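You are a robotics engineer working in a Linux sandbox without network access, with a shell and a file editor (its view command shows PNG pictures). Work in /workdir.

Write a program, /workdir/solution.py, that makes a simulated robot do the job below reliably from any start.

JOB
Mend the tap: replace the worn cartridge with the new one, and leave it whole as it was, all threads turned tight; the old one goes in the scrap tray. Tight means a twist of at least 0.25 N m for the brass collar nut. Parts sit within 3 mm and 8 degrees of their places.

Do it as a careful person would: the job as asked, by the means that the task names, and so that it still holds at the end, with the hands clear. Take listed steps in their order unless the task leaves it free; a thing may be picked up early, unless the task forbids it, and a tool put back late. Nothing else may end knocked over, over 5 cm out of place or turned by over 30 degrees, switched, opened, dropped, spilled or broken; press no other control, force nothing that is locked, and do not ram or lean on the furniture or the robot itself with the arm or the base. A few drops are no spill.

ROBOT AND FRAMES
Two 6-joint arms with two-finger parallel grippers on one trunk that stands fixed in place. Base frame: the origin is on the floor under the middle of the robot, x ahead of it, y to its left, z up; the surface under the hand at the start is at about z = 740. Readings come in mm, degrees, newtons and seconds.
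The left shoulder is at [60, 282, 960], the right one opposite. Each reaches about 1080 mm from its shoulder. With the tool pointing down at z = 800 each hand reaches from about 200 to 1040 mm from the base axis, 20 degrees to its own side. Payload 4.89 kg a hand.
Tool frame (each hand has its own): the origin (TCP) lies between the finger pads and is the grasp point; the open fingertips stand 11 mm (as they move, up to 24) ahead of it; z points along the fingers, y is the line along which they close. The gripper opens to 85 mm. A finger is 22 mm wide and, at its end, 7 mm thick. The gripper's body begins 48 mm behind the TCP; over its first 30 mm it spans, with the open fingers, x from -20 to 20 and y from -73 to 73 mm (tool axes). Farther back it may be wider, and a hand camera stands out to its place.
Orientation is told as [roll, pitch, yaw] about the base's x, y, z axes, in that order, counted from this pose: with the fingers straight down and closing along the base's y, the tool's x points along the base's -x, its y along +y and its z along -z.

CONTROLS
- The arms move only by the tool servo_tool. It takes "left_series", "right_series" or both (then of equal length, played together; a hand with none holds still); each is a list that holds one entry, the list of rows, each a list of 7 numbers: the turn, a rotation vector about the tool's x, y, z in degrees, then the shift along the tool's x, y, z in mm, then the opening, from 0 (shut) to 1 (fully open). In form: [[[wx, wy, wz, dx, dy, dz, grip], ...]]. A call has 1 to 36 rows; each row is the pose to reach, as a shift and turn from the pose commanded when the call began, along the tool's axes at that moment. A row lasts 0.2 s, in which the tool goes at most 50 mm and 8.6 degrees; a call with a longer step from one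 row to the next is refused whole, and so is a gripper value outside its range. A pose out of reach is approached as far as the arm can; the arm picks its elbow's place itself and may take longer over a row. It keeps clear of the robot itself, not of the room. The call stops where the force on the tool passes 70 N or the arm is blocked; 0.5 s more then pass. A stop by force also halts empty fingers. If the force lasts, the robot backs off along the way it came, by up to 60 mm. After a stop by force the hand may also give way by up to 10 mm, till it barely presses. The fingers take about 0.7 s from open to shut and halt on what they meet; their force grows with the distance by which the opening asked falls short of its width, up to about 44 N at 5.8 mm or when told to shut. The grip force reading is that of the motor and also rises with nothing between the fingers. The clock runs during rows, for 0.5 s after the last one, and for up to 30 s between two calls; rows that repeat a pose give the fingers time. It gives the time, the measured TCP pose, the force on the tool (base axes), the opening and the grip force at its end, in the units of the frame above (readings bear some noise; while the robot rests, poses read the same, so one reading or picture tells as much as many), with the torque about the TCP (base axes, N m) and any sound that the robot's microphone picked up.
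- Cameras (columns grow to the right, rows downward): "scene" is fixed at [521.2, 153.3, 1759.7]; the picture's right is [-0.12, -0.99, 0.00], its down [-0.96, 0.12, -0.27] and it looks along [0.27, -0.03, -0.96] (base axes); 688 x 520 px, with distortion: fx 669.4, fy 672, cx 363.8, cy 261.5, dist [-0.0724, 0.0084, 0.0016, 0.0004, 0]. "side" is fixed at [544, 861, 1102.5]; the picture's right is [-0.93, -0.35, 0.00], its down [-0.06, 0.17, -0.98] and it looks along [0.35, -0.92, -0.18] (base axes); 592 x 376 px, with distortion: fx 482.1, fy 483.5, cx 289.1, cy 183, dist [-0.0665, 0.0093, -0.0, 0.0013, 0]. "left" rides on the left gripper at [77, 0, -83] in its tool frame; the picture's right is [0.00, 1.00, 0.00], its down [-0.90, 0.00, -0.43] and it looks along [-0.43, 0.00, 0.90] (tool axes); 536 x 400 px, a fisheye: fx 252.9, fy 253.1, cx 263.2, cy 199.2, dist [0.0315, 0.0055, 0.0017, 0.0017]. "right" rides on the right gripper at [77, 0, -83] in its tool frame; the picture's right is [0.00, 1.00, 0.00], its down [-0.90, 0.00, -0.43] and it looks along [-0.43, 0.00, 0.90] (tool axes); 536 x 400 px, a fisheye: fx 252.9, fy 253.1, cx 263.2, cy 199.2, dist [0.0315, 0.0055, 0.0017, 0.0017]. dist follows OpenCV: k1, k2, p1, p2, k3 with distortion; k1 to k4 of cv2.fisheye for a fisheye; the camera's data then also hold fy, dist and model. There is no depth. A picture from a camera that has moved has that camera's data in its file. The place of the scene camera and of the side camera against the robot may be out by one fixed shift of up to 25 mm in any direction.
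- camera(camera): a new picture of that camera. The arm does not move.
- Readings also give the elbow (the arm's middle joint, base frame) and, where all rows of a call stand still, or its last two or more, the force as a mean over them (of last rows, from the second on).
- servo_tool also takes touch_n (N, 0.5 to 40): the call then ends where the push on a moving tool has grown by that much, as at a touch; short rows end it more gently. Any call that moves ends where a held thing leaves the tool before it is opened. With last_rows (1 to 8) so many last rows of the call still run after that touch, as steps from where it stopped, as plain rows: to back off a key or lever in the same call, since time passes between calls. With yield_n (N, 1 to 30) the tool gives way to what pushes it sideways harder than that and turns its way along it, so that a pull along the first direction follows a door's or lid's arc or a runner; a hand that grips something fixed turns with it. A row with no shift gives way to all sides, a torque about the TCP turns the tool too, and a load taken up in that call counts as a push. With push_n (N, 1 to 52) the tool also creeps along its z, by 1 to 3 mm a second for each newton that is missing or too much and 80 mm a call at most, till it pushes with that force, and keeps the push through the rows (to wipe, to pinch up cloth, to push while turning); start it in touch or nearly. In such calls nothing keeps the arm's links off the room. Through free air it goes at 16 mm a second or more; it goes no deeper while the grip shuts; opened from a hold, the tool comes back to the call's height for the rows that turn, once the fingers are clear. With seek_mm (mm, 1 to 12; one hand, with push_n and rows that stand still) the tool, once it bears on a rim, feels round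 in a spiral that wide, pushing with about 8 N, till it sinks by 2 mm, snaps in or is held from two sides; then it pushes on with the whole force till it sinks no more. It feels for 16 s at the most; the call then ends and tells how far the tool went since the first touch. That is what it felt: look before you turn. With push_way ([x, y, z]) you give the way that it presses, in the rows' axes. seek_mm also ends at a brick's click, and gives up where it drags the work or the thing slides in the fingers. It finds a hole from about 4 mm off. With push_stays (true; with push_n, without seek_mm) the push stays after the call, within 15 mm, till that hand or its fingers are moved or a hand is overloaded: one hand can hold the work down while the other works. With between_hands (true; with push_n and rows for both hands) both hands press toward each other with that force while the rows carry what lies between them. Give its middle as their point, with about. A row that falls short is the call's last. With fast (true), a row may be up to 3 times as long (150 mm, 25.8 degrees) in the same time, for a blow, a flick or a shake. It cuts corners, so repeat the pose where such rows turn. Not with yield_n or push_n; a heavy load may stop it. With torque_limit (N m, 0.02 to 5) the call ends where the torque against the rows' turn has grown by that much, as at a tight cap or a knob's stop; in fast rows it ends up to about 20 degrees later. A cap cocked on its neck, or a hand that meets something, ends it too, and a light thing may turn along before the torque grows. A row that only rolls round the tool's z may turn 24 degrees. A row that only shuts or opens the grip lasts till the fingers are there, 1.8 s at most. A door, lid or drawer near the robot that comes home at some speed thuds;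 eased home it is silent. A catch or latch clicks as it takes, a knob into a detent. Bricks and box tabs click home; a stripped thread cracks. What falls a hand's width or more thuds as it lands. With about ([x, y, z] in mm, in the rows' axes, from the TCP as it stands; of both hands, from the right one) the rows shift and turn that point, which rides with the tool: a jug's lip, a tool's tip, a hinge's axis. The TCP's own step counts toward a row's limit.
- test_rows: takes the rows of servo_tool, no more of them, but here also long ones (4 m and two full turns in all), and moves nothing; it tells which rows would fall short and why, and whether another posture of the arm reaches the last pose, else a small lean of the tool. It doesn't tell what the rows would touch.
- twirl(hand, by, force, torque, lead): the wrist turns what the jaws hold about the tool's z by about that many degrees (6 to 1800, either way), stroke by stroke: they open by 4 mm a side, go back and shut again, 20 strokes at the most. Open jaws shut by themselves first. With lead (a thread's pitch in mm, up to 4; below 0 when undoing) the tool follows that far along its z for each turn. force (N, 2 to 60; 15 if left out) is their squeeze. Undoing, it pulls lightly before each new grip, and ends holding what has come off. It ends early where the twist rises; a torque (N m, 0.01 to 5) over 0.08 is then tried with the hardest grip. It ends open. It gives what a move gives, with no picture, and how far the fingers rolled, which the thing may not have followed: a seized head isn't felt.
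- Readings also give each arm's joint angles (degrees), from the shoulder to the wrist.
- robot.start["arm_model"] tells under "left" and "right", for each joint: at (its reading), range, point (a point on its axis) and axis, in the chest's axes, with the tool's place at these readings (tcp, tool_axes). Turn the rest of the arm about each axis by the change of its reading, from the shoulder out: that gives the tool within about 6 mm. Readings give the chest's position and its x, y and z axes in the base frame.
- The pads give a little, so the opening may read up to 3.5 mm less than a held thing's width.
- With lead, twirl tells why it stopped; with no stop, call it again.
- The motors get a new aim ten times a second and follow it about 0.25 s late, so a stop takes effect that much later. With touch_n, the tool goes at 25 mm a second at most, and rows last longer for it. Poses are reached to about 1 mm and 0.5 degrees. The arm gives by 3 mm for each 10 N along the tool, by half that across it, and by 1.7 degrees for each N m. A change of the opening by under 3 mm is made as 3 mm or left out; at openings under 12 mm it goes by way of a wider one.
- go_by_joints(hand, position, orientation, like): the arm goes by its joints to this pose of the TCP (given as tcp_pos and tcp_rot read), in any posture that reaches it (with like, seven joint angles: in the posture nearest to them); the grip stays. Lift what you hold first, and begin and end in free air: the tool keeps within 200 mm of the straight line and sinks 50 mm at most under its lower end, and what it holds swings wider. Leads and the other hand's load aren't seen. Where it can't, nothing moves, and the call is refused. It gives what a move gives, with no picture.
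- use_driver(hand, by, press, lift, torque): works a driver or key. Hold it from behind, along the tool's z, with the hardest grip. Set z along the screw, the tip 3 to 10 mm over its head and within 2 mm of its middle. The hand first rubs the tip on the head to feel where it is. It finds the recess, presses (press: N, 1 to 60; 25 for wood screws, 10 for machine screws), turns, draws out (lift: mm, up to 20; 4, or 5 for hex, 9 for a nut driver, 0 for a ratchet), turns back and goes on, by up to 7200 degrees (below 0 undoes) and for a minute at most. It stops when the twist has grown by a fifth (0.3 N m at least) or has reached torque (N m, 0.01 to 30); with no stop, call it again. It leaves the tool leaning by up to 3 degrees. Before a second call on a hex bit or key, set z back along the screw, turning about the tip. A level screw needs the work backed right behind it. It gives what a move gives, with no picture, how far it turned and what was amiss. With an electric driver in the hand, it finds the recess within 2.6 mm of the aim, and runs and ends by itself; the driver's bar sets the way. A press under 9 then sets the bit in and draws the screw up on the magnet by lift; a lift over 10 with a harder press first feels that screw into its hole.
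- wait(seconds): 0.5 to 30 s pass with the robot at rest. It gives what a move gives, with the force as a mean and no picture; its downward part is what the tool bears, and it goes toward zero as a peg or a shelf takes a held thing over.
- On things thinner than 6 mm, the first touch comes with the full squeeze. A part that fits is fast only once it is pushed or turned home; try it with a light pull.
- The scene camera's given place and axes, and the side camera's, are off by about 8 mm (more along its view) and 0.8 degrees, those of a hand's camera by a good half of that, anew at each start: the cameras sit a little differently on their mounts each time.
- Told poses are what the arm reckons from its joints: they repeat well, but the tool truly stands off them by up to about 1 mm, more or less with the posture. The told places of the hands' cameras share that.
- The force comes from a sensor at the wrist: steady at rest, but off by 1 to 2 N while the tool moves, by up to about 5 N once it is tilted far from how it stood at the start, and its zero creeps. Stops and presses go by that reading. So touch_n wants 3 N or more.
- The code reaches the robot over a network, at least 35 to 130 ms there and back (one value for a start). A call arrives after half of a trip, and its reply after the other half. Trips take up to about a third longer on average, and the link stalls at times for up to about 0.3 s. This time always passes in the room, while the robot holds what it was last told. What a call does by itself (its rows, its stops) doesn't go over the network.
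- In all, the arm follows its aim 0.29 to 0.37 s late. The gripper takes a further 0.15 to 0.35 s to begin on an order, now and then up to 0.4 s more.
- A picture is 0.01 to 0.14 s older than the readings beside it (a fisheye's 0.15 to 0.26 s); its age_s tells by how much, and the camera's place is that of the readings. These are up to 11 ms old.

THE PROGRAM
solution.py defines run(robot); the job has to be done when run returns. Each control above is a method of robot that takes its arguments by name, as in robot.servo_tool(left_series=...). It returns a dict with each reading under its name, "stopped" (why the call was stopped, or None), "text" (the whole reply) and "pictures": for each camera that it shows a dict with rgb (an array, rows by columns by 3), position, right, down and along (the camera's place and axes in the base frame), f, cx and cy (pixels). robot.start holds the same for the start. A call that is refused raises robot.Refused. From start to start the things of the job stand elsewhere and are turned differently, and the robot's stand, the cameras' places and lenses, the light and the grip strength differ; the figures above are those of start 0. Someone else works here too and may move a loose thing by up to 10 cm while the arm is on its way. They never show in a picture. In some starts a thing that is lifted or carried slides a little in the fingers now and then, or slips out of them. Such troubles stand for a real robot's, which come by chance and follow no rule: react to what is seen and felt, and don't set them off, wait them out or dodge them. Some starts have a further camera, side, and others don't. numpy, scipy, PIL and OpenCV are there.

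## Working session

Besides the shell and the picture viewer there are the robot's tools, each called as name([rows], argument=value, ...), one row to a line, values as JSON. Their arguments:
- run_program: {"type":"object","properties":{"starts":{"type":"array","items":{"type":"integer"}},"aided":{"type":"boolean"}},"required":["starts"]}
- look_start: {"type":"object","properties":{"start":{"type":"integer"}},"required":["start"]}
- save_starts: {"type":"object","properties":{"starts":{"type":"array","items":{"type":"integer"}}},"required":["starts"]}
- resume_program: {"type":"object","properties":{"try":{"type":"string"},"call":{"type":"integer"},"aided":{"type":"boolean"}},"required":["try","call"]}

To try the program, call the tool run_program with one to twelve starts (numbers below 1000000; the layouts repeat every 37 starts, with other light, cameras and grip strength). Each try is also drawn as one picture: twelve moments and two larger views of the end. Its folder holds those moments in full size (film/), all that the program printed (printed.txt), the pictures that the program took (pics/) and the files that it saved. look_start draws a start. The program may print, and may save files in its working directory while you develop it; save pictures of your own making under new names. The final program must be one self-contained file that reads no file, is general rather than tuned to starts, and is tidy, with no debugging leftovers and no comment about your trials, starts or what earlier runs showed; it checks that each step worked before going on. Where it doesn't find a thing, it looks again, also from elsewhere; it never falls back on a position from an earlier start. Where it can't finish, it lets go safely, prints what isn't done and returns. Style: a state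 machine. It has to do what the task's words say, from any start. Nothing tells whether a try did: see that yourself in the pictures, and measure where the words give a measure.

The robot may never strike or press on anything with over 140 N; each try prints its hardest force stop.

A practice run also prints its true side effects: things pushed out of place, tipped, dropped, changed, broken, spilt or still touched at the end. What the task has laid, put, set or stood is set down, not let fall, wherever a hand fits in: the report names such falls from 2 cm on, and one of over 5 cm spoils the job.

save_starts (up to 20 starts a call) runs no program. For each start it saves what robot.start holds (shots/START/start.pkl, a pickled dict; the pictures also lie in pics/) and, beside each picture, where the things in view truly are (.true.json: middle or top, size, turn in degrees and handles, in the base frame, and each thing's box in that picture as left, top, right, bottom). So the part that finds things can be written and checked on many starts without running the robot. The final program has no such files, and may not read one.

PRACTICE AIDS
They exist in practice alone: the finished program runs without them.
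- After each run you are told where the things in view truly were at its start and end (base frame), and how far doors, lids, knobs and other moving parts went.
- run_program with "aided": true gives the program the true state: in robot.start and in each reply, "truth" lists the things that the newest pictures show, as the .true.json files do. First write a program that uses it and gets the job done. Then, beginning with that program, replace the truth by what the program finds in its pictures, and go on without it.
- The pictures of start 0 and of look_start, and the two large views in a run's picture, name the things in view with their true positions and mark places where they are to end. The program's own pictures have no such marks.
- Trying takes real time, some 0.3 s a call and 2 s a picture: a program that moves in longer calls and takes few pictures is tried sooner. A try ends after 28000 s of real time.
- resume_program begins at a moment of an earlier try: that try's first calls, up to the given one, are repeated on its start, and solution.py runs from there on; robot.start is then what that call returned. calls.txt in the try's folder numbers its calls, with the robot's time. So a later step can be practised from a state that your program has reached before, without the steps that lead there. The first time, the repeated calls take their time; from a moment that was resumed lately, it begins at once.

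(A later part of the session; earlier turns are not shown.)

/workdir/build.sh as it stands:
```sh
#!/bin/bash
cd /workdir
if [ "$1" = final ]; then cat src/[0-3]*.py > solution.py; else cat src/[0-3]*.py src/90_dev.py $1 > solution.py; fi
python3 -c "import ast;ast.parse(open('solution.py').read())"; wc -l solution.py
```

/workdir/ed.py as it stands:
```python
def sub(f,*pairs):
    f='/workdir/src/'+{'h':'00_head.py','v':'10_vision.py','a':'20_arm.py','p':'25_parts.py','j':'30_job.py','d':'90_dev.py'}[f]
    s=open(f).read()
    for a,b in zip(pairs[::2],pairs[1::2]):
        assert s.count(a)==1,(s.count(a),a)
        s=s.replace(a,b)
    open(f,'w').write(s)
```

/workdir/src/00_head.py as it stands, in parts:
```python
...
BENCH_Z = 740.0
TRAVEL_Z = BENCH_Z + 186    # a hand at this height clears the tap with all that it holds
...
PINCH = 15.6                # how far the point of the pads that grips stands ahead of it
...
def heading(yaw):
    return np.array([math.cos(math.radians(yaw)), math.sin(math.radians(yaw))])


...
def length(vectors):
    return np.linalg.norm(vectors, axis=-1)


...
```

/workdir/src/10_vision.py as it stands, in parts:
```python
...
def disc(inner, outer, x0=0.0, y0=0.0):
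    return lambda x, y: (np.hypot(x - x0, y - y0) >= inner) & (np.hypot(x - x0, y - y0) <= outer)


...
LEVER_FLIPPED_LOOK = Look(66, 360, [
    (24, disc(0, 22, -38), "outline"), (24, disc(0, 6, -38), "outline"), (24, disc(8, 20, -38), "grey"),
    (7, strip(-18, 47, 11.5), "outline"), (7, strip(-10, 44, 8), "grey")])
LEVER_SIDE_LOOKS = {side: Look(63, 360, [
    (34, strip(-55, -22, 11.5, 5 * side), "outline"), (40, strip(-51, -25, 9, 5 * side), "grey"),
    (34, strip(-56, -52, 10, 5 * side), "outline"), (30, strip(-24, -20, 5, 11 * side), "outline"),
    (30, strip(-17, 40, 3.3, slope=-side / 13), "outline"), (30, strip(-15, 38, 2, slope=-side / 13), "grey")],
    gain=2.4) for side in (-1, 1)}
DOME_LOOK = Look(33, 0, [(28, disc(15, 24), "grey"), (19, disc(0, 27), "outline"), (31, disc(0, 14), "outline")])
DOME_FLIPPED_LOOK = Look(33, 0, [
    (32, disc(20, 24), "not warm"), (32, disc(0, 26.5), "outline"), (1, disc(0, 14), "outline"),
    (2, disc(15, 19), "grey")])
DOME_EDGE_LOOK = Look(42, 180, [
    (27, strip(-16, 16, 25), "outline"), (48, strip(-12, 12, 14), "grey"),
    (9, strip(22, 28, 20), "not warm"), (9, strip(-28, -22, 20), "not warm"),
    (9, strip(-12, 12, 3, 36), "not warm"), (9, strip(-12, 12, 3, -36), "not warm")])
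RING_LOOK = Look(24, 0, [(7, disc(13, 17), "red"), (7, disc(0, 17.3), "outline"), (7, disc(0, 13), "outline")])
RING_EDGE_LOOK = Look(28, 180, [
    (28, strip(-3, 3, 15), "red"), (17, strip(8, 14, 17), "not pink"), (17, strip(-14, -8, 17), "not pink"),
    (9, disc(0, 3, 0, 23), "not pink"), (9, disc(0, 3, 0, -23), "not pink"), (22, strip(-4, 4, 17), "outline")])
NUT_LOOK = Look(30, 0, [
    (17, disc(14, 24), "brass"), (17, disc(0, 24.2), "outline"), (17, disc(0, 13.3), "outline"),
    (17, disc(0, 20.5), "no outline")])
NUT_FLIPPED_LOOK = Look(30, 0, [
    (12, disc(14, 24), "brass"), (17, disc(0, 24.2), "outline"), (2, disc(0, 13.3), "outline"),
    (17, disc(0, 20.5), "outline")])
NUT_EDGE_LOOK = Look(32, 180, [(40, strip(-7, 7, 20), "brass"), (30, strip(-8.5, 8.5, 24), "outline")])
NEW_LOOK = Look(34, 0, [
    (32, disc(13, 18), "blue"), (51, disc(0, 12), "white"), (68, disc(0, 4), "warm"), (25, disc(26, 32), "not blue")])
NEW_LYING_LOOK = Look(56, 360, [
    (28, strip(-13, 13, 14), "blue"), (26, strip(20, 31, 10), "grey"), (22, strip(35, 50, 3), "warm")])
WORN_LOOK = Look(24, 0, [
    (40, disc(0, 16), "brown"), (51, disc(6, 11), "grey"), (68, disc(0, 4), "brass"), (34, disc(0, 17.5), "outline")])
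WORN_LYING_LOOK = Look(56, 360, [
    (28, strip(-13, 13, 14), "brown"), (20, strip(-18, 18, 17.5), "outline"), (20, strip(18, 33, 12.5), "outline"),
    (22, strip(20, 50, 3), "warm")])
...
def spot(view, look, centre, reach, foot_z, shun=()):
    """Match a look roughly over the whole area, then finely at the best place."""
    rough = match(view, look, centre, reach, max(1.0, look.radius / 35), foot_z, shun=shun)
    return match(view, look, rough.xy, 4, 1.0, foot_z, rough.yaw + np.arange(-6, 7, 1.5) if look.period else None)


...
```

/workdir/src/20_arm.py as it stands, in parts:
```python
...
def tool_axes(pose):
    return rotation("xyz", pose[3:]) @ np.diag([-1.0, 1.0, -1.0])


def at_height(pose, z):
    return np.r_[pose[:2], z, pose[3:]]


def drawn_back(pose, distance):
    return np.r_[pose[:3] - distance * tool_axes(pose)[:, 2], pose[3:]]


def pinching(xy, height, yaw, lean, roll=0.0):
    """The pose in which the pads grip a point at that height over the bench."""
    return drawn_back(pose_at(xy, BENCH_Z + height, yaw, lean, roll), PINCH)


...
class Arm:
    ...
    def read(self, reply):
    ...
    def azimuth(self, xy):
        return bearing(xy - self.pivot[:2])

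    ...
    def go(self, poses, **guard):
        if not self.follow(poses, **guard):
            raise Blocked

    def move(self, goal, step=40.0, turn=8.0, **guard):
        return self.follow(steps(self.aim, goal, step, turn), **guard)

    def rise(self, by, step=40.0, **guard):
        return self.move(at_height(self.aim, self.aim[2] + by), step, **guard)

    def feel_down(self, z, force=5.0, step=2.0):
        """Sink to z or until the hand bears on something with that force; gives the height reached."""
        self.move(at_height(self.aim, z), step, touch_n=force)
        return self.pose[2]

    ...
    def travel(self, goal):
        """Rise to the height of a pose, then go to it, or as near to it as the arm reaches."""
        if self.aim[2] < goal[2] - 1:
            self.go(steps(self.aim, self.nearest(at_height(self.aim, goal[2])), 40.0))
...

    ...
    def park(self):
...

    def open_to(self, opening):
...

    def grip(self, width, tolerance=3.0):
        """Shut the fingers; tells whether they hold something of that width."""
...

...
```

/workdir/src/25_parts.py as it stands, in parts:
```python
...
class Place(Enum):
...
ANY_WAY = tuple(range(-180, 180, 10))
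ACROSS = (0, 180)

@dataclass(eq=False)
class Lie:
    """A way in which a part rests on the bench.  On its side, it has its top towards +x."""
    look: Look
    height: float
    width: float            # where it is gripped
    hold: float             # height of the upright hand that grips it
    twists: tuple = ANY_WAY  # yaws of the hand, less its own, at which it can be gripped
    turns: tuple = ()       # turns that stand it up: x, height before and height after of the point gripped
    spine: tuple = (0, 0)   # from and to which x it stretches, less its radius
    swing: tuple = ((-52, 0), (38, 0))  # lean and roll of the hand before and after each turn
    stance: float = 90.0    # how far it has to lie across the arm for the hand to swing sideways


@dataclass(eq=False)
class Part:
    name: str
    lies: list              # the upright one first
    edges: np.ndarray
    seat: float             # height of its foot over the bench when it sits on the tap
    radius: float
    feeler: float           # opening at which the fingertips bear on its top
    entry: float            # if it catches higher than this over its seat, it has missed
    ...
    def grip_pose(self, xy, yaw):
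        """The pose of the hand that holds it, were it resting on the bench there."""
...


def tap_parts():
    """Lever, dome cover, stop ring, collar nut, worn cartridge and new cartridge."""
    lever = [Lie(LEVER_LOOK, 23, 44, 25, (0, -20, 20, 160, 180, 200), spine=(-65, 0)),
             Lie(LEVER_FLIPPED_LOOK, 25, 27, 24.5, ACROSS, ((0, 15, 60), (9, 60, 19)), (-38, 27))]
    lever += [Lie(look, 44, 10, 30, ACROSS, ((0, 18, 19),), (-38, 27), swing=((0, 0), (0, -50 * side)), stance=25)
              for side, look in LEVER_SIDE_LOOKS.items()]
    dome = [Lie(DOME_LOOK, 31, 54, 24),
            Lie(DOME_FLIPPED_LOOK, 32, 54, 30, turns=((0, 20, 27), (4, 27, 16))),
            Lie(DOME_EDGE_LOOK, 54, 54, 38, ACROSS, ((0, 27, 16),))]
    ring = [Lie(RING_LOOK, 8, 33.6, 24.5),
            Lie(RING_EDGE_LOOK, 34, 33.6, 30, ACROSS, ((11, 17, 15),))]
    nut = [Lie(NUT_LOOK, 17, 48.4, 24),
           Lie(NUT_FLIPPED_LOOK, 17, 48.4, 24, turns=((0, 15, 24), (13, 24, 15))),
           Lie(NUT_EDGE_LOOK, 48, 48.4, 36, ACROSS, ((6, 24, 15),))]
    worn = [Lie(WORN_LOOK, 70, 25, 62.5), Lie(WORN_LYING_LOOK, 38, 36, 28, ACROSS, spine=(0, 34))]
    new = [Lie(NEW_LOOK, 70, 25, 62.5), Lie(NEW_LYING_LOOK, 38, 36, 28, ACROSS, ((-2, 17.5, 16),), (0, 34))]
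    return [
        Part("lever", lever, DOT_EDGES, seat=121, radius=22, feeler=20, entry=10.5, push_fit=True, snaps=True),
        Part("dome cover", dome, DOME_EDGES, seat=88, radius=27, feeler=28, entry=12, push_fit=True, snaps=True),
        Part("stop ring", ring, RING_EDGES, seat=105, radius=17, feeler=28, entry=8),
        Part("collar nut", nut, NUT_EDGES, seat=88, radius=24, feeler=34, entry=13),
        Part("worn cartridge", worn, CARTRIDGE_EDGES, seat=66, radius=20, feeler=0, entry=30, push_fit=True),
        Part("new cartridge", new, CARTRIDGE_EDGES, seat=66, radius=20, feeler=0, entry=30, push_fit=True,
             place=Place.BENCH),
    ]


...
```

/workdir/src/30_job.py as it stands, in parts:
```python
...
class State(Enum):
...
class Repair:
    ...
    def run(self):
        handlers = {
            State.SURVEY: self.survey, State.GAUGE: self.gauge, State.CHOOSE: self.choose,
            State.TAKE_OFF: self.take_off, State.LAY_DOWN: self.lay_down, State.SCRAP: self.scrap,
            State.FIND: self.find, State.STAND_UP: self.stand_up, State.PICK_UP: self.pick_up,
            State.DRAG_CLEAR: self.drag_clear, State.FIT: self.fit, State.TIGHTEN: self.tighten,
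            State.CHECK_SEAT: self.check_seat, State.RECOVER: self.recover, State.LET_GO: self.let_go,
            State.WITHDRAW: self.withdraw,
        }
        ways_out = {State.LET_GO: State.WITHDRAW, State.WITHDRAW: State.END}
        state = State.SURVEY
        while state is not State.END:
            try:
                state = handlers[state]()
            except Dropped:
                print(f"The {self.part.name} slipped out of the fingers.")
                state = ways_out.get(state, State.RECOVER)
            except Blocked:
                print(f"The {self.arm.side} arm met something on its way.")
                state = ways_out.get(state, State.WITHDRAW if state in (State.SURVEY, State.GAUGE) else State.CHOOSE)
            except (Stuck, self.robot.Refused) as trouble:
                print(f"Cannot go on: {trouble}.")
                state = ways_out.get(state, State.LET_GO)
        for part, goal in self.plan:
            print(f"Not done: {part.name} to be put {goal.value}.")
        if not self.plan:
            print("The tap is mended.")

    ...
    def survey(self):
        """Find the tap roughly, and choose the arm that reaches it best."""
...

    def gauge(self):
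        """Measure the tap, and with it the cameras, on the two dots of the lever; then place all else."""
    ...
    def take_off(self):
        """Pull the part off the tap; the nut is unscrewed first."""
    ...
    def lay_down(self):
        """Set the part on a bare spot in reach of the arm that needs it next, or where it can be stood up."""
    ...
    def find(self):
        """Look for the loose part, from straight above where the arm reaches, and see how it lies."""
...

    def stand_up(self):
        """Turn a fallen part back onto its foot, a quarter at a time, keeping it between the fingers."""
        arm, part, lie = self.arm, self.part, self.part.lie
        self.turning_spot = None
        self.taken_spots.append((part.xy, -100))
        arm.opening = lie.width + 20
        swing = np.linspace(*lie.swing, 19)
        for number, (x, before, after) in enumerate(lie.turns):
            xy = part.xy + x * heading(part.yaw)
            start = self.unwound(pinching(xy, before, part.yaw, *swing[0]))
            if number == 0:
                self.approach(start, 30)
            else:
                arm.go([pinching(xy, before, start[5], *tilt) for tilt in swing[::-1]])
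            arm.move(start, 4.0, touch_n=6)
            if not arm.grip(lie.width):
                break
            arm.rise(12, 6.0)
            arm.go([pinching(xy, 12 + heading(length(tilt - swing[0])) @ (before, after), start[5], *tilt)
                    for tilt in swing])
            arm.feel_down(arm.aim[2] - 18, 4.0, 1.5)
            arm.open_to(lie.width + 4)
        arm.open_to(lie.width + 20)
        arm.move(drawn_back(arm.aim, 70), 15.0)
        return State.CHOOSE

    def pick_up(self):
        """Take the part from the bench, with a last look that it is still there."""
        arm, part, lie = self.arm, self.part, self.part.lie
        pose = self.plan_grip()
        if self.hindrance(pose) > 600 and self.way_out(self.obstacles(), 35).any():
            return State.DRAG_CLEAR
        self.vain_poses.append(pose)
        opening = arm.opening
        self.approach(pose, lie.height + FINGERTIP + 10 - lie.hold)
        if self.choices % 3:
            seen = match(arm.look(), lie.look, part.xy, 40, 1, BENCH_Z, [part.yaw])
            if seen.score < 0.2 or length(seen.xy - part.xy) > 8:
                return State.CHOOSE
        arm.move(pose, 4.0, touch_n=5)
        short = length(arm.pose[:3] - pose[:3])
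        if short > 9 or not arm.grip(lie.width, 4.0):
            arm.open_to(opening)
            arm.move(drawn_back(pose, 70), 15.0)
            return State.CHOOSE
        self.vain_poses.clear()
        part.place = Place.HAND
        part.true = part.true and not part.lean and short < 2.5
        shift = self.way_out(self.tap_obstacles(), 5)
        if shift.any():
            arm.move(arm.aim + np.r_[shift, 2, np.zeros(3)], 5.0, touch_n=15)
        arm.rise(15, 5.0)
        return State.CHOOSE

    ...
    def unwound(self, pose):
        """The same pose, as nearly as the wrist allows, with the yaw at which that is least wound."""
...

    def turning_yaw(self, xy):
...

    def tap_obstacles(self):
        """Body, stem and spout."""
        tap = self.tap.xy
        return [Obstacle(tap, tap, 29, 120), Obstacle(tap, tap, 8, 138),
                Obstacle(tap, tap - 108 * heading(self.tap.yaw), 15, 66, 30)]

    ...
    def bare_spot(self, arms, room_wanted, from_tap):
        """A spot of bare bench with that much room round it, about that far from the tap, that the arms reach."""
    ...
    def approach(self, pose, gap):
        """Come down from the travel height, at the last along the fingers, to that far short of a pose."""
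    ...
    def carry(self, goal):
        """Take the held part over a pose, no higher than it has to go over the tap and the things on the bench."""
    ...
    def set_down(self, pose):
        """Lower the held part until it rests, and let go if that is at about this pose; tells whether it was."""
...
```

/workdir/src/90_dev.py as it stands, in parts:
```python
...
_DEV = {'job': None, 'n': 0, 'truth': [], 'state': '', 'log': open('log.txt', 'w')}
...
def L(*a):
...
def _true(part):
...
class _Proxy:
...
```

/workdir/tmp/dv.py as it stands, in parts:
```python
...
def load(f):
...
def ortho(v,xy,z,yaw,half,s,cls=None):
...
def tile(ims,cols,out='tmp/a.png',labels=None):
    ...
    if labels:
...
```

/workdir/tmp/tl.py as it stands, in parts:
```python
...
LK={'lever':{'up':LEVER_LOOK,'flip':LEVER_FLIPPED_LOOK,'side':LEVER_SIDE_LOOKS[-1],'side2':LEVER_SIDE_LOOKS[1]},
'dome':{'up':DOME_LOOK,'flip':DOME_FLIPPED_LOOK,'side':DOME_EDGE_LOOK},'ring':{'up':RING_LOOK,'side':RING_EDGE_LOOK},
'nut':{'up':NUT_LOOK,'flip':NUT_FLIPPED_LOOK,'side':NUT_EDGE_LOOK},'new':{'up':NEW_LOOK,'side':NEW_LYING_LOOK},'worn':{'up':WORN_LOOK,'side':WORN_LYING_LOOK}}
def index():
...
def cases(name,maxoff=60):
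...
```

```bash
cd /workdir && for s in 1 2 5 9 10; do echo "--$s"; grep "EXP DROP" runs/025_start$s/log.txt | cut -c10-90; grep STATES runs/025_start$s/log.txt | sed 's/check_seat/ck/g; s/lay_down/lay/g; s/pick_up/pick/g; s/take_off/off/g; s/stand_up/STAND/g; s/recover/RECOVER/g'; done; for s in 1 2; do grep "EXP found dome" runs/025_start$s/log.txt | cut -c16-90 | tr -d "',"| tr '\n' ';'; echo; done
```

```text
--1
('dome', 'BENCH') from tap 18 z 926.1
('dome', 'TAP') from tap 107 z 900.4
STATES  survey gauge off(lever) lay off(dome) lay RECOVER off(dome) lay off(stop) lay off(collar) lay off(worn) scrap find(worn) find(new) pick fit ck find(collar) pick fit tighten ck find(stop) pick fit ck find(dome) pick fit RECOVER find(dome) pick lay find(dome) STAND find(dome) pick lay find(dome) STAND find(dome) pick lay find(dome) STAND find(dome) pick lay find(dome) STAND find(dome) pick lay find(dome) STAND find(dome) pick lay find(dome) STAND find(dome) pick lay find(dome) STAND find(dome) pick lay find(dome) STAND find(dome) pick lay find(dome) STAND find(dome) pick let_go lay withdraw
--2
('dome', 'BENCH') from tap 100 z 907.2
('collar', 'TAP') from tap 185 z 831.6
STATES  survey gauge off(lever) lay off(dome) lay RECOVER find(dome) pick lay find(dome) off(stop) lay off(collar) lay off(worn) scrap find(worn) find(new) pick fit ck find(collar) pick fit RECOVER find(collar) pick find(collar) pick fit tighten ck find(stop) pick fit ck find(dome) pick find(dome) pick find(dome) pick fit lay find(dome) pick lay find(dome) pick find(dome) pick fit lay find(dome) pick lay find(dome) pick find(dome) pick fit lay find(dome) pick lay find(dome) pick find(dome) pick fit lay find(dome) pick lay find(dome) pick find(dome) pick fit lay find(dome) pick let_go lay withdraw
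--5
('stop', 'BENCH') from tap 0 z 913.2
('lever', 'TAP') from tap 184 z 849.0
STATES  survey gauge off(lever) lay off(dome) lay off(stop) lay RECOVER off(stop) lay off(collar) RECOVER off(collar) lay off(worn) scrap find(worn) find(new) pick fit ck find(collar) pick fit tighten ck find(stop) pick fit ck find(dome) pick fit ck find(lever) pick fit RECOVER find(lever) pick lay find(lever) STAND RECOVER find(lever) pick lay find(lever) STAND find(lever) pick fit RECOVER find(lever) pick fit ck withdraw
--9
('worn', 'TRAY') from tap 252 z 887.7
('lever', 'TAP') from tap 369 z 832.8
STATES  survey gauge off(lever) lay RECOVER find(lever) pick lay find(lever) STAND find(lever) off(dome) lay off(stop) lay off(collar) lay RECOVER find(collar) off(worn) scrap RECOVER find(worn) pick scrap find(worn) find(new) pick fit RECOVER ck find(collar) pick fit tighten ck find(stop) pick fit ck find(dome) pick fit ck find(lever) pick fit RECOVER find(lever) pick lay RECOVER find(lever) pick lay find(lever) STAND RECOVER find(lever) pick lay find(lever) STAND find(lever) pick fit ck withdraw
--10
('lever', 'BENCH') from tap 92 z 925.8
('stop', 'TAP') from tap 50 z 926.3
STATES  survey gauge off(lever) lay RECOVER find(lever) pick lay find(lever) STAND find(lever) off(dome) lay off(stop) RECOVER off(stop) lay off(collar) lay off(worn) scrap find(worn) find(new) pick fit RECOVER find(new) pick fit ck find(collar) pick fit tighten ck find(stop) pick fit RECOVER find(stop) pick fit ck find(dome) pick fit ck find(lever) pick fit RECOVER find(lever) pick fit ck withdraw
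(tilt 0 foot 740.0 off 0) lie 0 254;None lie 1 312;(tilt 180 foot 740.0 off 0) lie 1 328;None lie 1 343;(tilt 180 foot 740.0 off 0) lie 1 360;None lie 1 382;(tilt 180 foot 740.0 off 0) lie 1 398;(tilt 180 foot 740.0 off 0) lie 1 420;None lie 1 436;(tilt 180 foot 740.0 off 0) lie 1 458;None lie 1 474;(tilt 180 foot 740.0 off 0) lie 1 496;(tilt 180 foot 740.0 off 0) lie 1 512;(tilt 180 foot 740.0 off 0) lie 1 534;None lie 1 550;(tilt 180 foot 740.0 off 0) lie 1 572;None lie 1 588;(tilt 180 foot 740.0 off 0) lie 1 610;(tilt 180 foot 740.0 off 0) lie 1 626;None lie 1 648;
None lie 1 81;(tilt 180 foot 740.0 off 1) lie 0 97;(tilt 180 foot 740.0 off 1) lie 0 312;(tilt 180 foot 740.0 off 1) lie 0 322;(tilt 180 foot 740.0 off 1) lie 0 332;(tilt 180 foot 740.0 off 0) lie 1 371;None lie 0 387;None lie 0 397;None lie 1 436;(tilt 180 foot 740.0 off 1) lie 0 452;(tilt 180 foot 740.0 off 1) lie 0 462;(tilt 180 foot 740.0 off 1) lie 1 501;(tilt 180 foot 740.0 off 1) lie 0 517;(tilt 180 foot 740.0 off 1) lie 0 527;None lie 1 566;None lie 0 582;None lie 0 592;None lie 1 631;
```

```bash
cd /workdir && ./ln 025_start1 328 340 "spot\|PIC\|travel\|settle"| cut -c1-200; ./ln 025_start1 364 377 "spot\|PIC\|travel\|settle"| cut -c1-130; echo; grep -A4 "PIC \(081\|097\|312\|371\)" runs/025_start2/log.txt | grep -o "PIC ...\|DOME[A-Z_]*\|score=....." | tr '\n' ' '; cat > tmp/ld.py <<'E'
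__name__='x'
exec(open('tmp/tl.py').read())
ims=[];lab=[];n=0
for f,t,off in cases('dome',30):
    if t['tilt']<45:
        n+=1
        if n%3: continue
    d=load(f); c=np.array(t['centre'][:2])
    S=[spot(d['v'],lk,c,8,740).score for lk in LK['dome'].values()]
    ims.append(ortho(d['v'],c,765,0,36,2.3)); lab.append(f[5:8]+':'+f.split('start')[1].split('/')[0]+' %.2f %.2f %.2f'%tuple(S))
tile(ims,7,labels=lab)
E
python3 tmp/ld.py
```

```text
331 approach<stand_up [850.2 387. 812.6] [ -0.4 51.9 -87.7] F [1 3 2] w 74.0 
332 approach<stand_up [848.4 418.3 787.8] [ -0.4 51.9 -87.6] F [0 2 2] w 74.0 
333 stand_up [848.3 441.4 769.6] [ -0.4 51.9 -87.7] F [0 2 2] w 74.0 
334 open_to<grip [848.3 441.4 769.5] [ -0.3 51.9 -87.5] F [0 2 2] w 0.0 
335 open_to<stand_up [848.3 441.4 769.5] [ -0.3 51.9 -87.5] F [0 2 2] w 74.4 
336 stand_up [850.2 387.1 812.8] [ -0.2 51.9 -87.5] F [1 3 1] w 74.4 
== FIND dome cover
339 look<look_from_above [923.8 457.5 926. ] [-0.1 0.1 2.4] F [0 0 0] w 74.4 
364 approach<stand_up [799.7 439.3 788.1] [ 0.2 52.1 -85.6] F [0 3 2] w 74.0 | x-35.8 y0.0 h48.1 yaw-151 tilt180 foot740 
365 stand_up [798. 462.8 769.3] [ 0.1 52.1 -85.7] F [0 2 2] w 74.0 | x-12.2 y-0.1 h29.3 yaw-151 tilt180 foot740 
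366 open_to<grip [798. 462.8 769.5] [ 0.1 52.1 -85.7] F [0 2 2] w 54.4 | x-12.2 y-0.1 h29.5 yaw-151 tilt180 foot740 
367 rise<stand_up [797.8 462.8 782. ] [ 0.1 52.1 -85.7] F [0 2 1] w 54.4 | x-12.2 y0.1 h30.0 yaw-151 tilt180 foot752 
368 stand_up [796.9 484.8 791.3] [ 0.1 -38.1 -85.5] F [ 0 0 -1] w 54.4 | x13.8 y0.0 h49.3 yaw180 tilt90 foot742 
369 feel_down<stand_up [796.9 484.6 779.7] [ 0.1 -38.1 -85.5] F [0 0 0] w 54.4 | x13.6 y0.0 h48.7 yaw180 tilt90 foot731 TOUCH 
370 open_to<stand_up [796.9 484.6 779.7] [ 0.1 -38.1 -86. ] F [-1 0 -1] w 58.4 | x13.5 y-1.8 h48.7 yaw-180 tilt90 foot731 
371 stand_up [798.3 458.8 776.8] [ 0.2 51.9 -85.5] F [0 3 2] w 58.4 | x24.5 y-4.2 h36.8 yaw-162 tilt180 foot740 
372 stand_up [798.3 458.8 776.7] [ 0.2 51.9 -85.5] F [0 3 2] w 58.4 | x24.5 y-4.2 h36.7 yaw-162 tilt180 foot740 
373 open_to<grip [798.4 459.1 776.8] [ 0.3 51.9 -85.5] F [0 3 3] w 0.0 | x38.3 y0.6 h36.8 yaw-168 tilt180 foot740 
374 open_to<stand_up [798.3 458.5 776.8] [ 0.3 51.9 -85.5] F [0 3 2] w 74.4 
375 stand_up [802.7 403.3 819.7] [ 0.3 51.9 -85.5] F [0 3 1] w 74.4 
== FIND dome cover

PIC 081 DOME_LOOK score=0.740 DOME_FLIPPED_LOOK score=0.855 DOME_EDGE_LOOK score=0.672 PIC 097 DOME_LOOK score=0.815 DOME_FLIPPED_LOOK score=0.860 DOME_EDGE_LOOK score=0.642 DOME_EDGES score=0.678 PIC 312 DOME_LOOK score=0.803 DOME_FLIPPED_LOOK score=0.858 DOME_EDGE_LOOK score=0.639 DOME_EDGES score=0.709 PIC 371 DOME_LOOK score=0.776 DOME_FLIPPED_LOOK score=0.884 DOME_EDGE_LOOK score=0.648 
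```

View /workdir/tmp/a.png

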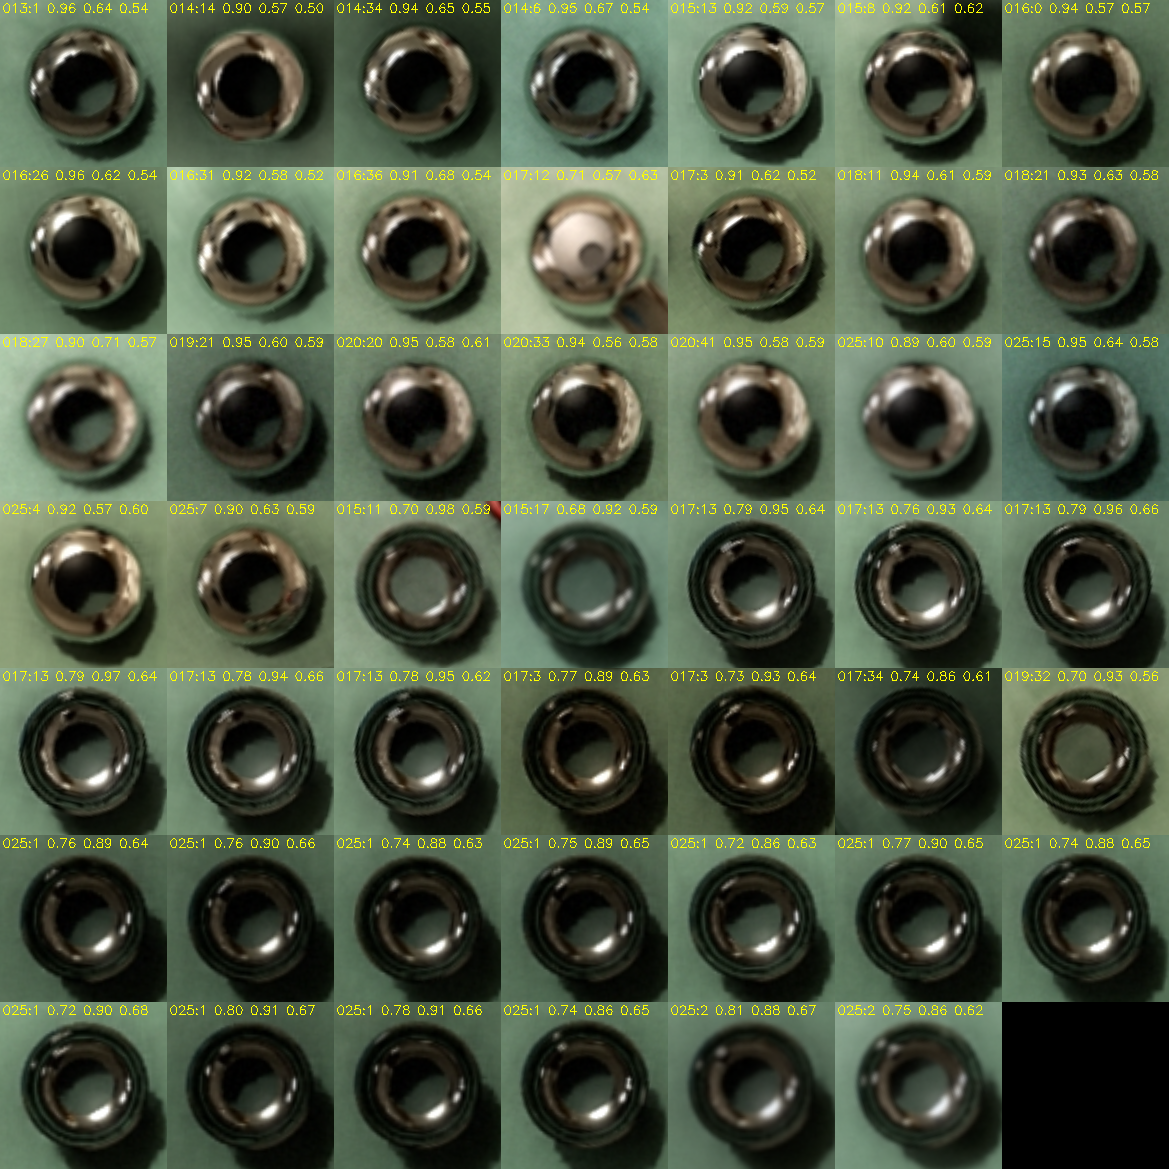

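```bash
cd /workdir && for s in 3 12 13 34; do grep "EXP \(dome\|collar\|stop\|new\)" runs/017_start$s/log.txt | cut -c5-70 | tr -d "',()" | sed 's/found//; s/foot//' | tr '\n' ';'; echo; echo; done; grep -h "stand_up" runs/017_start{3,12,13,34}/log.txt runs/025_start1/log.txt | grep "w 5[789]" | awk '{print $1,$4,$(NF-5),$(NF-4),$(NF-1)}' | tr '\n' ';' | cut -c1-3000
```

```text
dome  STAND_UP tilt 180  740.0 lie 1 131;dome  PICK_UP tilt 0  740.0 lie 0 154;dome  PICK_UP tilt 180  740.0 lie 1 176;dome  PICK_UP tilt 180  901.0 lie 2 246;dome  PICK_UP tilt 0  740.0 lie 0 271;stop  PICK_UP tilt 0  740.0 lie 0 313;collar EXC Dropped tilt 0  740.0 lie 0 369;new  STAND_UP tilt 84  737.0 lie 1 406;new  PICK_UP tilt 0  740.0 lie 0 422;new EXC Dropped tilt 90  739.0 lie 0 432;

dome  PICK_UP tilt 16  738.0 lie 0 120;dome  PICK_UP tilt 0  740.0 lie 0 146;stop  STAND_UP tilt 95  751.0 lie 1 192;stop  STAND_UP tilt 28  750.0 lie 1 204;stop  STAND_UP tilt 30  751.0 lie 1 216;stop  PICK_UP tilt 30  751.0 lie 0 228;collar  PICK_UP tilt 13  738.0 lie 0 298;collar  PICK_UP tilt 180  740.0 lie 1 320;collar  STAND_UP tilt 175  748.0 lie 1 338;collar  PICK_UP tilt 90  733.0 lie 2 360;collar  PICK_UP tilt 90  733.0 lie 2 370;collar  PICK_UP tilt 90  733.0 lie 2 380;new  STAND_UP tilt 76  744.0 lie 1 538;new  PICK_UP tilt 5  748.0 lie 0 554;

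dome  STAND_UP None lie 1 136;dome  STAND_UP tilt 180  740.0 lie 1 158;dome  PICK_UP tilt 180  740.0 lie 1 180;dome  STAND_UP tilt 180  740.0 lie 1 198;dome  PICK_UP tilt 180  740.0 lie 1 220;dome  PICK_UP tilt 180  740.0 lie 1 257;dome  STAND_UP None lie 1 275;dome  PICK_UP None lie 1 297;dome  STAND_UP tilt 180  740.0 lie 1 315;dome  PICK_UP None lie 1 337;stop  STAND_UP tilt 90  741.0 lie 1 398;stop  STAND_UP tilt 90  741.0 lie 1 410;stop  STAND_UP tilt 90  740.0 lie 1 422;stop  STAND_UP tilt 90  740.0 lie 1 434;stop  PICK_UP None lie 0 449;collar  STAND_UP None lie 2 526;collar  STAND_UP None lie 2 538;collar  PICK_UP None lie 0 554;collar  STAND_UP None lie 1 577;collar  PICK_UP None lie 0 600;new  PICK_UP None lie 1 648;new  STAND_UP None lie 1 666;new  PICK_UP None lie 0 682;

dome  STAND_UP tilt 180  740.0 lie 1 137;dome  PICK_UP tilt 0  740.0 lie 0 160;dome  STAND_UP None lie 1 183;dome  PICK_UP tilt 0  740.0 lie 0 206;stop  PICK_UP tilt 0  740.0 lie 0 245;collar  STAND_UP tilt 90  740.0 lie 2 315;collar  STAND_UP tilt 180  740.0 lie 1 331;collar  PICK_UP tilt 0  740.0 lie 0 354;collar  STAND_UP None lie 1 377;collar  PICK_UP tilt 0  740.0 lie 0 400;new  STAND_UP tilt 84  737.0 lie 1 449;new  PICK_UP tilt 0  740.0 lie 0 465;

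122 open_to<stand_up x-26.1 y-0.3 tilt180;141 open_to<stand_up x13.1 y-0.2 tilt92;142 stand_up<right x-13.6 y0.1 tilt92;143 stand_up<right x-13.2 y0.1 tilt92;148 open_to<stand_up x3.3 y-0.4 tilt0;164 open_to<stand_up x13.8 y1.8 tilt90;165 stand_up<knock x-48.3 y0.1 tilt180;166 stand_up<knock x-48.3 y0.1 tilt180;114 open_to<stand_up x17.1 y-0.5 tilt16;130 open_to<stand_up x29.3 y1.0 tilt16;131 stand_up<knock x3.0 y0.3 tilt16;132 stand_up<knock x3.0 y0.3 tilt16;137 open_to<stand_up x-117.1 y-27.9 tilt0;127 open_to<stand_up x-34.5 y0.9 tilt163;146 open_to<stand_up x43.0 y5.8 tilt156;147 stand_up<right x20.8 y-1.7 tilt180;148 stand_up<right x20.8 y-1.5 tilt180;168 open_to<stand_up x48.8 y6.6 tilt179;169 stand_up<right x24.0 y4.8 tilt180;170 stand_up<right x24.1 y5.0 tilt180;208 open_to<stand_up x54.8 y0.5 tilt163;209 stand_up<right 1 -1] w;210 stand_up<right 1 -1] w;245 open_to<stand_up x13.4 y-2.4 tilt90;246 stand_up<knock 0 -1] w;247 stand_up<knock 0 -1] w;285 open_to<stand_up x12.6 y-2.1 tilt90;286 stand_up<right x23.7 y-2.0 tilt180;287 stand_up<right x23.8 y-1.8 tilt180;325 open_to<stand_up x13.4 y1.0 tilt90;326 stand_up<right x34.2 y8.6 tilt146;327 stand_up<right x34.1 y8.7 tilt146;128 open_to<stand_up x-27.0 y0.9 tilt180;147 open_to<stand_up x14.1 y-1.8 tilt90;148 stand_up<right x-12.3 y-2.4 tilt90;149 stand_up<right x-12.5 y-2.1 tilt90;154 open_to<stand_up x10.5 y-0.2 tilt0;170 open_to<stand_up x13.7 y0.5 tilt90;171 stand_up<knock x-13.2 y1.1 tilt90;172 stand_up<knock x-12.9 y1.2 tilt90;177 open_to<stand_up 0 0] w;193 open_to<stand_up x13.7 y0.0 tilt90;194 stand_up<right x-12.7 y0.1 tilt90;195 stand_up<right x-12.7 y-0.0 tilt90;200 open_to<stand_up x9.7 y-0.1 tilt0;370 open_to<stand_up x13.5 y-1.8 tilt90;371 stand_up x24.5 y-4.2 tilt180;372 stand_up x24.5 y-4.2 tilt180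;408 open_to<stand_up x13.7 y2.6 tilt91;409 stand_up 3 2] w;410 stand_up 3 2] w;446 open_to<stand_up x50.1 y3.0 tilt180;447 stand_up x23.9 y3.1 tilt180;448 stand_up x24.0 y3.1 tilt180;484 open_to<stand_up x50.0 y0.5 tilt180;485 stand_up x24.2 y0.4 tilt180;486 stand_up x24.2 y0.5 tilt180;522 open_to<stand_up x14.2 y2.2 tilt90;523 stand_up x23.7 y0.9 tilt180;524 stand_up x23.7 y1.0 tilt180;560 open_to<stand_up x47.2 y1.8 tilt167;561 stand_up x23.6 y-0.7 tilt180;562 stand_up x23.8 y-0.7 tilt180;598 open_to<stand_up x14.1 y1.8 tilt90;599 stand_up x24.1 y2.2 tilt180;600 stand_up x24.1 y2.4 tilt180;636 open_to<stand_up x46.9 y-3.9 tilt159;637 stand_up x24.3 y1.0 tilt180;638 stand_up x24.4 y1.3 tilt180;
```

```bash
cd /workdir && cat > exp15.py <<'E'
def run(robot):
    job=_DEV['job']=Repair(_Proxy(robot)); job.survey(); job.gauge(); arm=job.arm
    xy=job.bare_spot([arm],150,330); yaw=job.turning_yaw(xy); arm.opening=54
    for lean in (45,55,65,75,-65,-72,-80):
        try:
            p=pinching(xy,130,yaw,lean); arm.travel(at_height(p,TRAVEL_Z)); arm.move(p)
            arm.feel_down(BENCH_Z,4,3.0); L('EXP',lean,round(arm.pose[2]+PINCH*tool_axes(arm.pose)[2,2]-BENCH_Z,1),arm.joints,arm.stopped[:80]); arm.rise(60)
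        except Blocked: L('EXP blocked',lean,arm.pose,arm.joints)
E
./build.sh exp15.py; grep -B7 "== RECOVER" runs/025_start{5,9}/log.txt | grep -A1 "left the tool\|w 0.0" | grep -v "^--" | cut -c10-330 | sed 's/  */ /g' | grep -v "^.*==" | head -14
```

```text
1414 solution.py
start5/log.txt- 67 t128 l cut<carry [800.1 219.2 926.5] [-0.2 0.1 12.2] F [0 0 0] Tz -0.01 w 0.0 
start5/log.txt-128 t259 l rise<take_off [800.1 218.5 884.9] [ 0. 0.2 134.7] F [ 0 -1 0] Tz -0.01 w 38.4 stopped in row 7 (left hand): the held thing left the tool 
start5/log.txt-312 t726 l cut<carry [625.5 158.6 866.3] [ 0.2 -0.2 13. ] F [-1 0 0] Tz -0.04 w 0.0 | part x-66.0 y39.5 h132.3 yaw-144 tilt177 foot734 
start5/log.txt-354 t820 l stand_up [802.8 541.3 801.2] [ -0.3 30.7 -79.9] F [-1 -2 0] Tz -0.13 w 0.0 | part x19.5 y4.2 h67.2 yaw-2 tilt177 foot734 stopped in row 6 (left hand): the held thing left the tool 
start5/log.txt-409 t961 l carry<_dropping_carry [679.9 281.1 925.3] [ 0. 0.1 -34.8] F [ 0 -1 0] Tz -0.01 w 2.8 | part x-97.1 y93.5 h186.3 yaw64 tilt1 foot739 stopped in row 15 (left hand): the held thing left the tool 
start9/log.txt- 39 t61 l carry<_dropping_carry [611.1 50.7 883. ] [-0.1 0.1 -1.4] F [1 0 0] Tz 0.01 w 33.2 | part x62.5 y-168.7 h149.0 yaw-125 tilt97 foot734 stopped in row 12 (left hand): the held thing left the tool {'heard': 'thud'}
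start9/log.txt-169 t359 l carry<_dropping_carry [651.1 217.5 849.2] [-0.1 -0.2 8. ] F [0 0 0] Tz 0.01 w 16.8 stopped in row 19 (left hand): the held thing left the tool 
start9/log.txt-200 t409 l cut<carry [ 752.4 -156.9 887.1] [ 0. -1.1 -39.6] F [1 0 1] Tz 0.03 w 0.0 | part x-5.0 y16.6 h147.1 yaw2 tilt0 foot740 
start9/log.txt-393 t864 l cut<carry [654.2 455.8 850.1] [ -0.3 0. 123.4] F [ 0 -1 0] Tz -0.03 w 0.0 | part x122.8 y34.6 h116.1 yaw12 tilt177 foot734 
start9/log.txt-410 t907 l carry<_dropping_carry [681.1 446.8 849.9] [ 0.1 0. -34.1] F [0 0 0] Tz 0.01 w 0.0 | part x19.3 y12.6 h115.9 yaw0 tilt177 foot734 stopped in row 26 (left hand): the held thing left the tool 
start9/log.txt-443 t981 l feel_down<stand_up {'touch_n': 4.0} [717.7 431.6 824.7] [ 0. -37.8 -88.6] F [0 0 2] Tz 0.07 w 0.0 | part x111.8 y-7.2 h90.7 yaw-6 tilt177 foot734 stopped in row 1 (left hand): the held thing left the tool 
```

run_program(starts=[1,34], aided=true)

```text
start 1: the program ran to its end; ended at 130 s after 63 calls; force stops 0; side effects: none; picture: runs/026_start1/film.png
truly, at the start (base frame, mm): new cartridge middle [736.0, -120.0, 775.0], turned -109.0 degrees; chrome dome cover middle [777.0, 50.0, 844.0], turned -98.0 degrees; chrome tap lever middle [746.0, 55.0, 875.0], turned -98.0 degrees; scrap tray inside top [606.0, -44.0, 744.0], turned -55.0 degrees; scrap tray middle [606.0, -44.0, 751.0], turned -55.0 degrees
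truly, at the end (base frame, mm): new cartridge middle [736.0, -120.0, 775.0], turned -109.0 degrees; chrome dome cover middle [777.0, 50.0, 845.0], turned -98.0 degrees; chrome tap lever middle [746.0, 55.0, 875.0], turned -98.0 degrees; scrap tray inside top [606.0, -44.0, 744.0], turned -55.0 degrees; tap leaflet middle [979.0, 70.0, 873.0], turned -93.0 degrees; tape measure middle [1152.0, 422.0, 773.0], turned -113.0 degrees; enamel mug middle [1125.0, 588.0, 780.0], turned -68.0 degrees

start 34: the program ran to its end; ended at 133 s after 64 calls; force stops 0; side effects: none; picture: runs/026_start34/film.png
truly, at the start (base frame, mm): new cartridge middle [766.0, -232.0, 775.0], turned 123.0 degrees; chrome dome cover middle [748.0, -73.0, 844.0], turned -102.0 degrees; chrome tap lever middle [717.0, -67.0, 875.0], turned -102.0 degrees; scrap tray inside top [642.0, -359.0, 744.0], turned -73.0 degrees; scrap tray middle [642.0, -359.0, 751.0], turned -73.0 degrees
truly, at the end (base frame, mm): new cartridge middle [766.0, -232.0, 775.0], turned 123.0 degrees; chrome dome cover middle [748.0, -73.0, 844.0], turned -102.0 degrees; chrome tap lever middle [717.0, -67.0, 875.0], turned -102.0 degrees; scrap tray inside top [642.0, -359.0, 744.0], turned -73.0 degrees; scrap tray middle [642.0, -359.0, 751.0], turned -73.0 degrees
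```

```bash
cd /workdir && grep -h EXP runs/026_start*/log.txt
```

```text
EXP 45 11.2 [-21.4, 52.0, 0.0, 77.6, 107.0, 50.0, -122.9] stopped in row 7 (left hand): the force on the tool changed by as much as was as
EXP 55 13.6 [-23.5, 55.1, 0.0, 74.1, 96.8, 43.0, -131.1] stopped in row 5 (left hand): the force on the tool changed by as much as was as
EXP 65 36.6 [-25.0, 57.3, 0.0, 69.1, 81.2, 37.0, -141.5] stopped in row 34 (left hand): the force on the tool changed by as much as was a
EXP 75 61.7 [-26.1, 60.7, 0.0, 62.0, 61.6, 32.6, -155.1] stopped in row 25 (left hand): the force on the tool changed by as much as was a
EXP -65 11.7 [10.9, 61.0, 0.0, 74.0, 118.6, 154.0, -71.8] stopped in row 7 (left hand): the force on the tool changed by as much as was as
EXP -72 19.4 [11.7, 62.5, 0.0, 71.9, 109.6, 159.8, -63.9] stopped in row 3 (left hand): the force on the tool changed by as much as was as
EXP -80 122.5 [11.8, 55.2, 0.0, 70.7, 86.2, 166.7, -48.2] stopped in row 10 (left hand): the arm was blocked (hand on something outside); 
EXP 45 11.0 [-3.5, 28.9, 0.0, 123.6, 121.1, 55.7, -137.3] stopped in row 7 (right hand): the force on the tool changed by as much as was a
EXP 55 13.7 [-6.1, 32.8, 0.0, 119.6, 109.9, 51.5, -145.6] stopped in row 6 (right hand): the force on the tool changed by as much as was a
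EXP 65 36.7 [-8.0, 35.0, 0.0, 115.2, 95.0, 48.0, -155.0] stopped in row 34 (right hand): the force on the tool changed by as much as was 
EXP 75 62.0 [-9.4, 37.8, 0.0, 110.5, 79.6, 45.7, -164.7] stopped in row 25 (right hand): the force on the tool changed by as much as was 
EXP -65 11.7 [46.0, 42.2, 0.0, 120.4, 139.0, 152.6, -63.8] stopped in row 6 (right hand): the force on the tool changed by as much as was a
EXP -72 19.3 [47.3, 43.5, 0.0, 117.9, 127.1, 157.7, -53.6] stopped in row 3 (right hand): the force on the tool changed by as much as was a
EXP -80 34.3 [48.4, 44.4, 0.0, 113.5, 104.6, 162.6, -35.6] stopped in row 35 (right hand): the force on the tool changed by as much as was 
```

```bash
cd /workdir && python3 - <<'E'
from ed import sub
s=open('src/25_parts.py').read()
a=s.index('@dataclass(eq=False)\nclass Lie'); b=s.index('@dataclass(eq=False)\nclass Part')
s=s[:a]+'''@dataclass
class Swing:
    """A turn in the hand that stands a fallen part up, or tips it so far that it settles on its foot."""
    heights: tuple          # of the point gripped: as the part lies, and after a quarter turn
    leans: tuple            # of the hand, from and to
    roll: float = 0.0       # of the hand at the end
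    stance: float = 90.0    # how far the part has to lie across the arm for the hand to swing sideways


@dataclass(eq=False)
class Lie:
    """A way in which a part rests on the bench.  On its side, a round part has its top towards +x."""
    look: Look
    height: float
    width: float            # where it is gripped
    hold: float             # height of the upright hand that grips it
    twists: tuple = ANY_WAY  # yaws of the hand, less its own, at which it can be gripped
    swing: Swing = None
    spine: tuple = (0, 0)   # from and to which x it stretches, less its radius


'''+s[b:]
a=s.index('             Lie(LEVER_FLIPPED_LOOK'); b=s.index('    return [\n        Part("lever"')
s=s[:a]+'''             Lie(LEVER_FLIPPED_LOOK, 25, 27, 24.5, ACROSS, Swing((13, 60), (-65, 68)), (-38, 27))]
    lever += [Lie(look, 44, 10, 30, ACROSS, Swing((18, 19), (0, 0), -50 * side, 25), (-38, 27))
              for side, look in LEVER_SIDE_LOOKS.items()]
    dome = [Lie(DOME_LOOK, 31, 54, 24),
            Lie(DOME_FLIPPED_LOOK, 32, 54, 30, ANY_WAY, Swing((22, 27), (-71, 60))),
            Lie(DOME_EDGE_LOOK, 54, 54, 38, ACROSS, Swing((27, 16), (-40, 40)))]
    ring = [Lie(RING_LOOK, 8, 33.6, 24.5),
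            Lie(RING_EDGE_LOOK, 34, 33.6, 30, ACROSS, Swing((17, 4), (-25, 25)))]
    nut = [Lie(NUT_LOOK, 17, 48.4, 24),
           Lie(NUT_FLIPPED_LOOK, 17, 48.4, 24, ANY_WAY, Swing((13, 24), (-65, 58))),
           Lie(NUT_EDGE_LOOK, 48, 48.4, 36, ACROSS, Swing((24, 9), (-35, 35)))]
    worn = [Lie(WORN_LOOK, 70, 25, 62.5), Lie(WORN_LYING_LOOK, 38, 36, 28, ACROSS, spine=(0, 34))]
    new = [Lie(NEW_LOOK, 70, 25, 62.5),
           Lie(NEW_LYING_LOOK, 38, 36, 28, ACROSS, Swing((17.5, 18), (-48, 40)), (0, 34))]
'''+s[b:]
open('src/25_parts.py','w').write(s)
s=open('src/30_job.py').read()
a=s.index('    def stand_up'); b=s.index('    def pick_up')
s=s[:a]+'''    def stand_up(self):
        """Swing a fallen part back onto its foot; a further try is made a little way off."""
        arm, part, lie, swing = self.arm, self.part, self.part.lie, self.part.lie.swing
        self.turning_spot = None
        self.taken_spots.append((part.xy, -100))
        start = self.unwound(pinching(part.xy, swing.heights[0], part.yaw, swing.leans[0]))
        tilts = np.linspace((swing.leans[0], 0), (swing.leans[1], swing.roll), 22)
        heights = [12 + abs(heading(length(tilt - tilts[0]))) @ swing.heights for tilt in tilts]
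        arm.opening = lie.width + 20
        self.approach(start, 30)
        arm.move(start, 4.0, touch_n=6)
        if arm.grip(lie.width):
            arm.go([pinching(part.xy, height, start[5], *tilt) for height, tilt in zip(heights, tilts)])
            arm.feel_down(arm.aim[2] - 24, 4.0, 1.5)
            arm.open_to(lie.width + 4)
        arm.open_to(lie.width + 20)
        arm.move(drawn_back(arm.aim, 70), 15.0)
        return State.CHOOSE

'''+s[b:]
open('src/30_job.py','w').write(s)
sub('v','''    (2, disc(15, 19), "grey")])''','''    (2, disc(15, 19), "grey")], gain=1.5)''')
E
cat > exp16.py <<'E'
def run(robot):
    job=_DEV['job']=Repair(_Proxy(robot)); job.survey(); job.gauge(); arm=job.arm
    def tell(w): tr=_true(job.part); L('EXP',job.part.name.split()[0],w,tr and ('tilt',tr[3],'foot',tr[1]),'lie',job.part.lie in job.part.lies and job.part.lies.index(job.part.lie),_DEV['n'])
    def right(part):
        for _ in range(5):
            job.turning_spot=part.xy; job.taken_spots.clear()
            st=job.find(); tell('found '+st.name)
            if part.lie is part.upright: return
            if st is State.STAND_UP: job.stand_up()
            else:
                job.pick_up()
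                if part.place is Place.HAND: job.lay_down()
    for part in job.parts:
      try:
        job.part=part; job.goal=Place.TAP; job.choices=1
        if part is job.worn: continue
        if part is job.new:
            job.find(); job.pick_up()
        else: job.take_off()
        xy=job.turning_spot=job.bare_spot([job.arm],150,330); yaw=job.arm.azimuth(xy)-90*job.arm.mirror
        up=part.upright
        if part in (job.lever,job.new): yaw+=180
        pose=job.unwound(part.grip_pose(xy,yaw)); job.carry(pose); job.set_down(pose); part.xy,part.yaw=xy,yaw
        def knock(swing,width,shift=0,turn=0):
            part.xy=part.xy+shift*heading(part.yaw); part.yaw+=turn
            part.lie=Lie(up.look,up.height,width,up.hold,swing=swing); job.stand_up(); part.lie=up
        if part is job.lever:
            knock(Swing((19,60),(-68,68)),27,-38,180); right(part)
        elif part is job.new:
            knock(Swing((18,17.5),(-48,40)),35); right(part)
        else:
            r=up.width/2
            if part is not job.dome: knock(Swing((12,r),(-50,40)),up.width); right(part)
            if part is not job.ring:
                part.yaw=yaw; knock(Swing((16,r),(-68,60)) if part is job.dome else part.lies[1].swing,up.width); right(part)
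        job.pick_up(); job.goal=Place.BENCH; job.lay_down()
      except (Dropped,Blocked,Stuck) as e:
        tell('EXC '+repr(e)); job.arm.open_to(80); part.place=Place.BENCH; part.xy=job.arm.pose[:2]; part.lie=part.upright
    job.arm.park()
E
./build.sh exp16.py
```

```text
1446 solution.py
```

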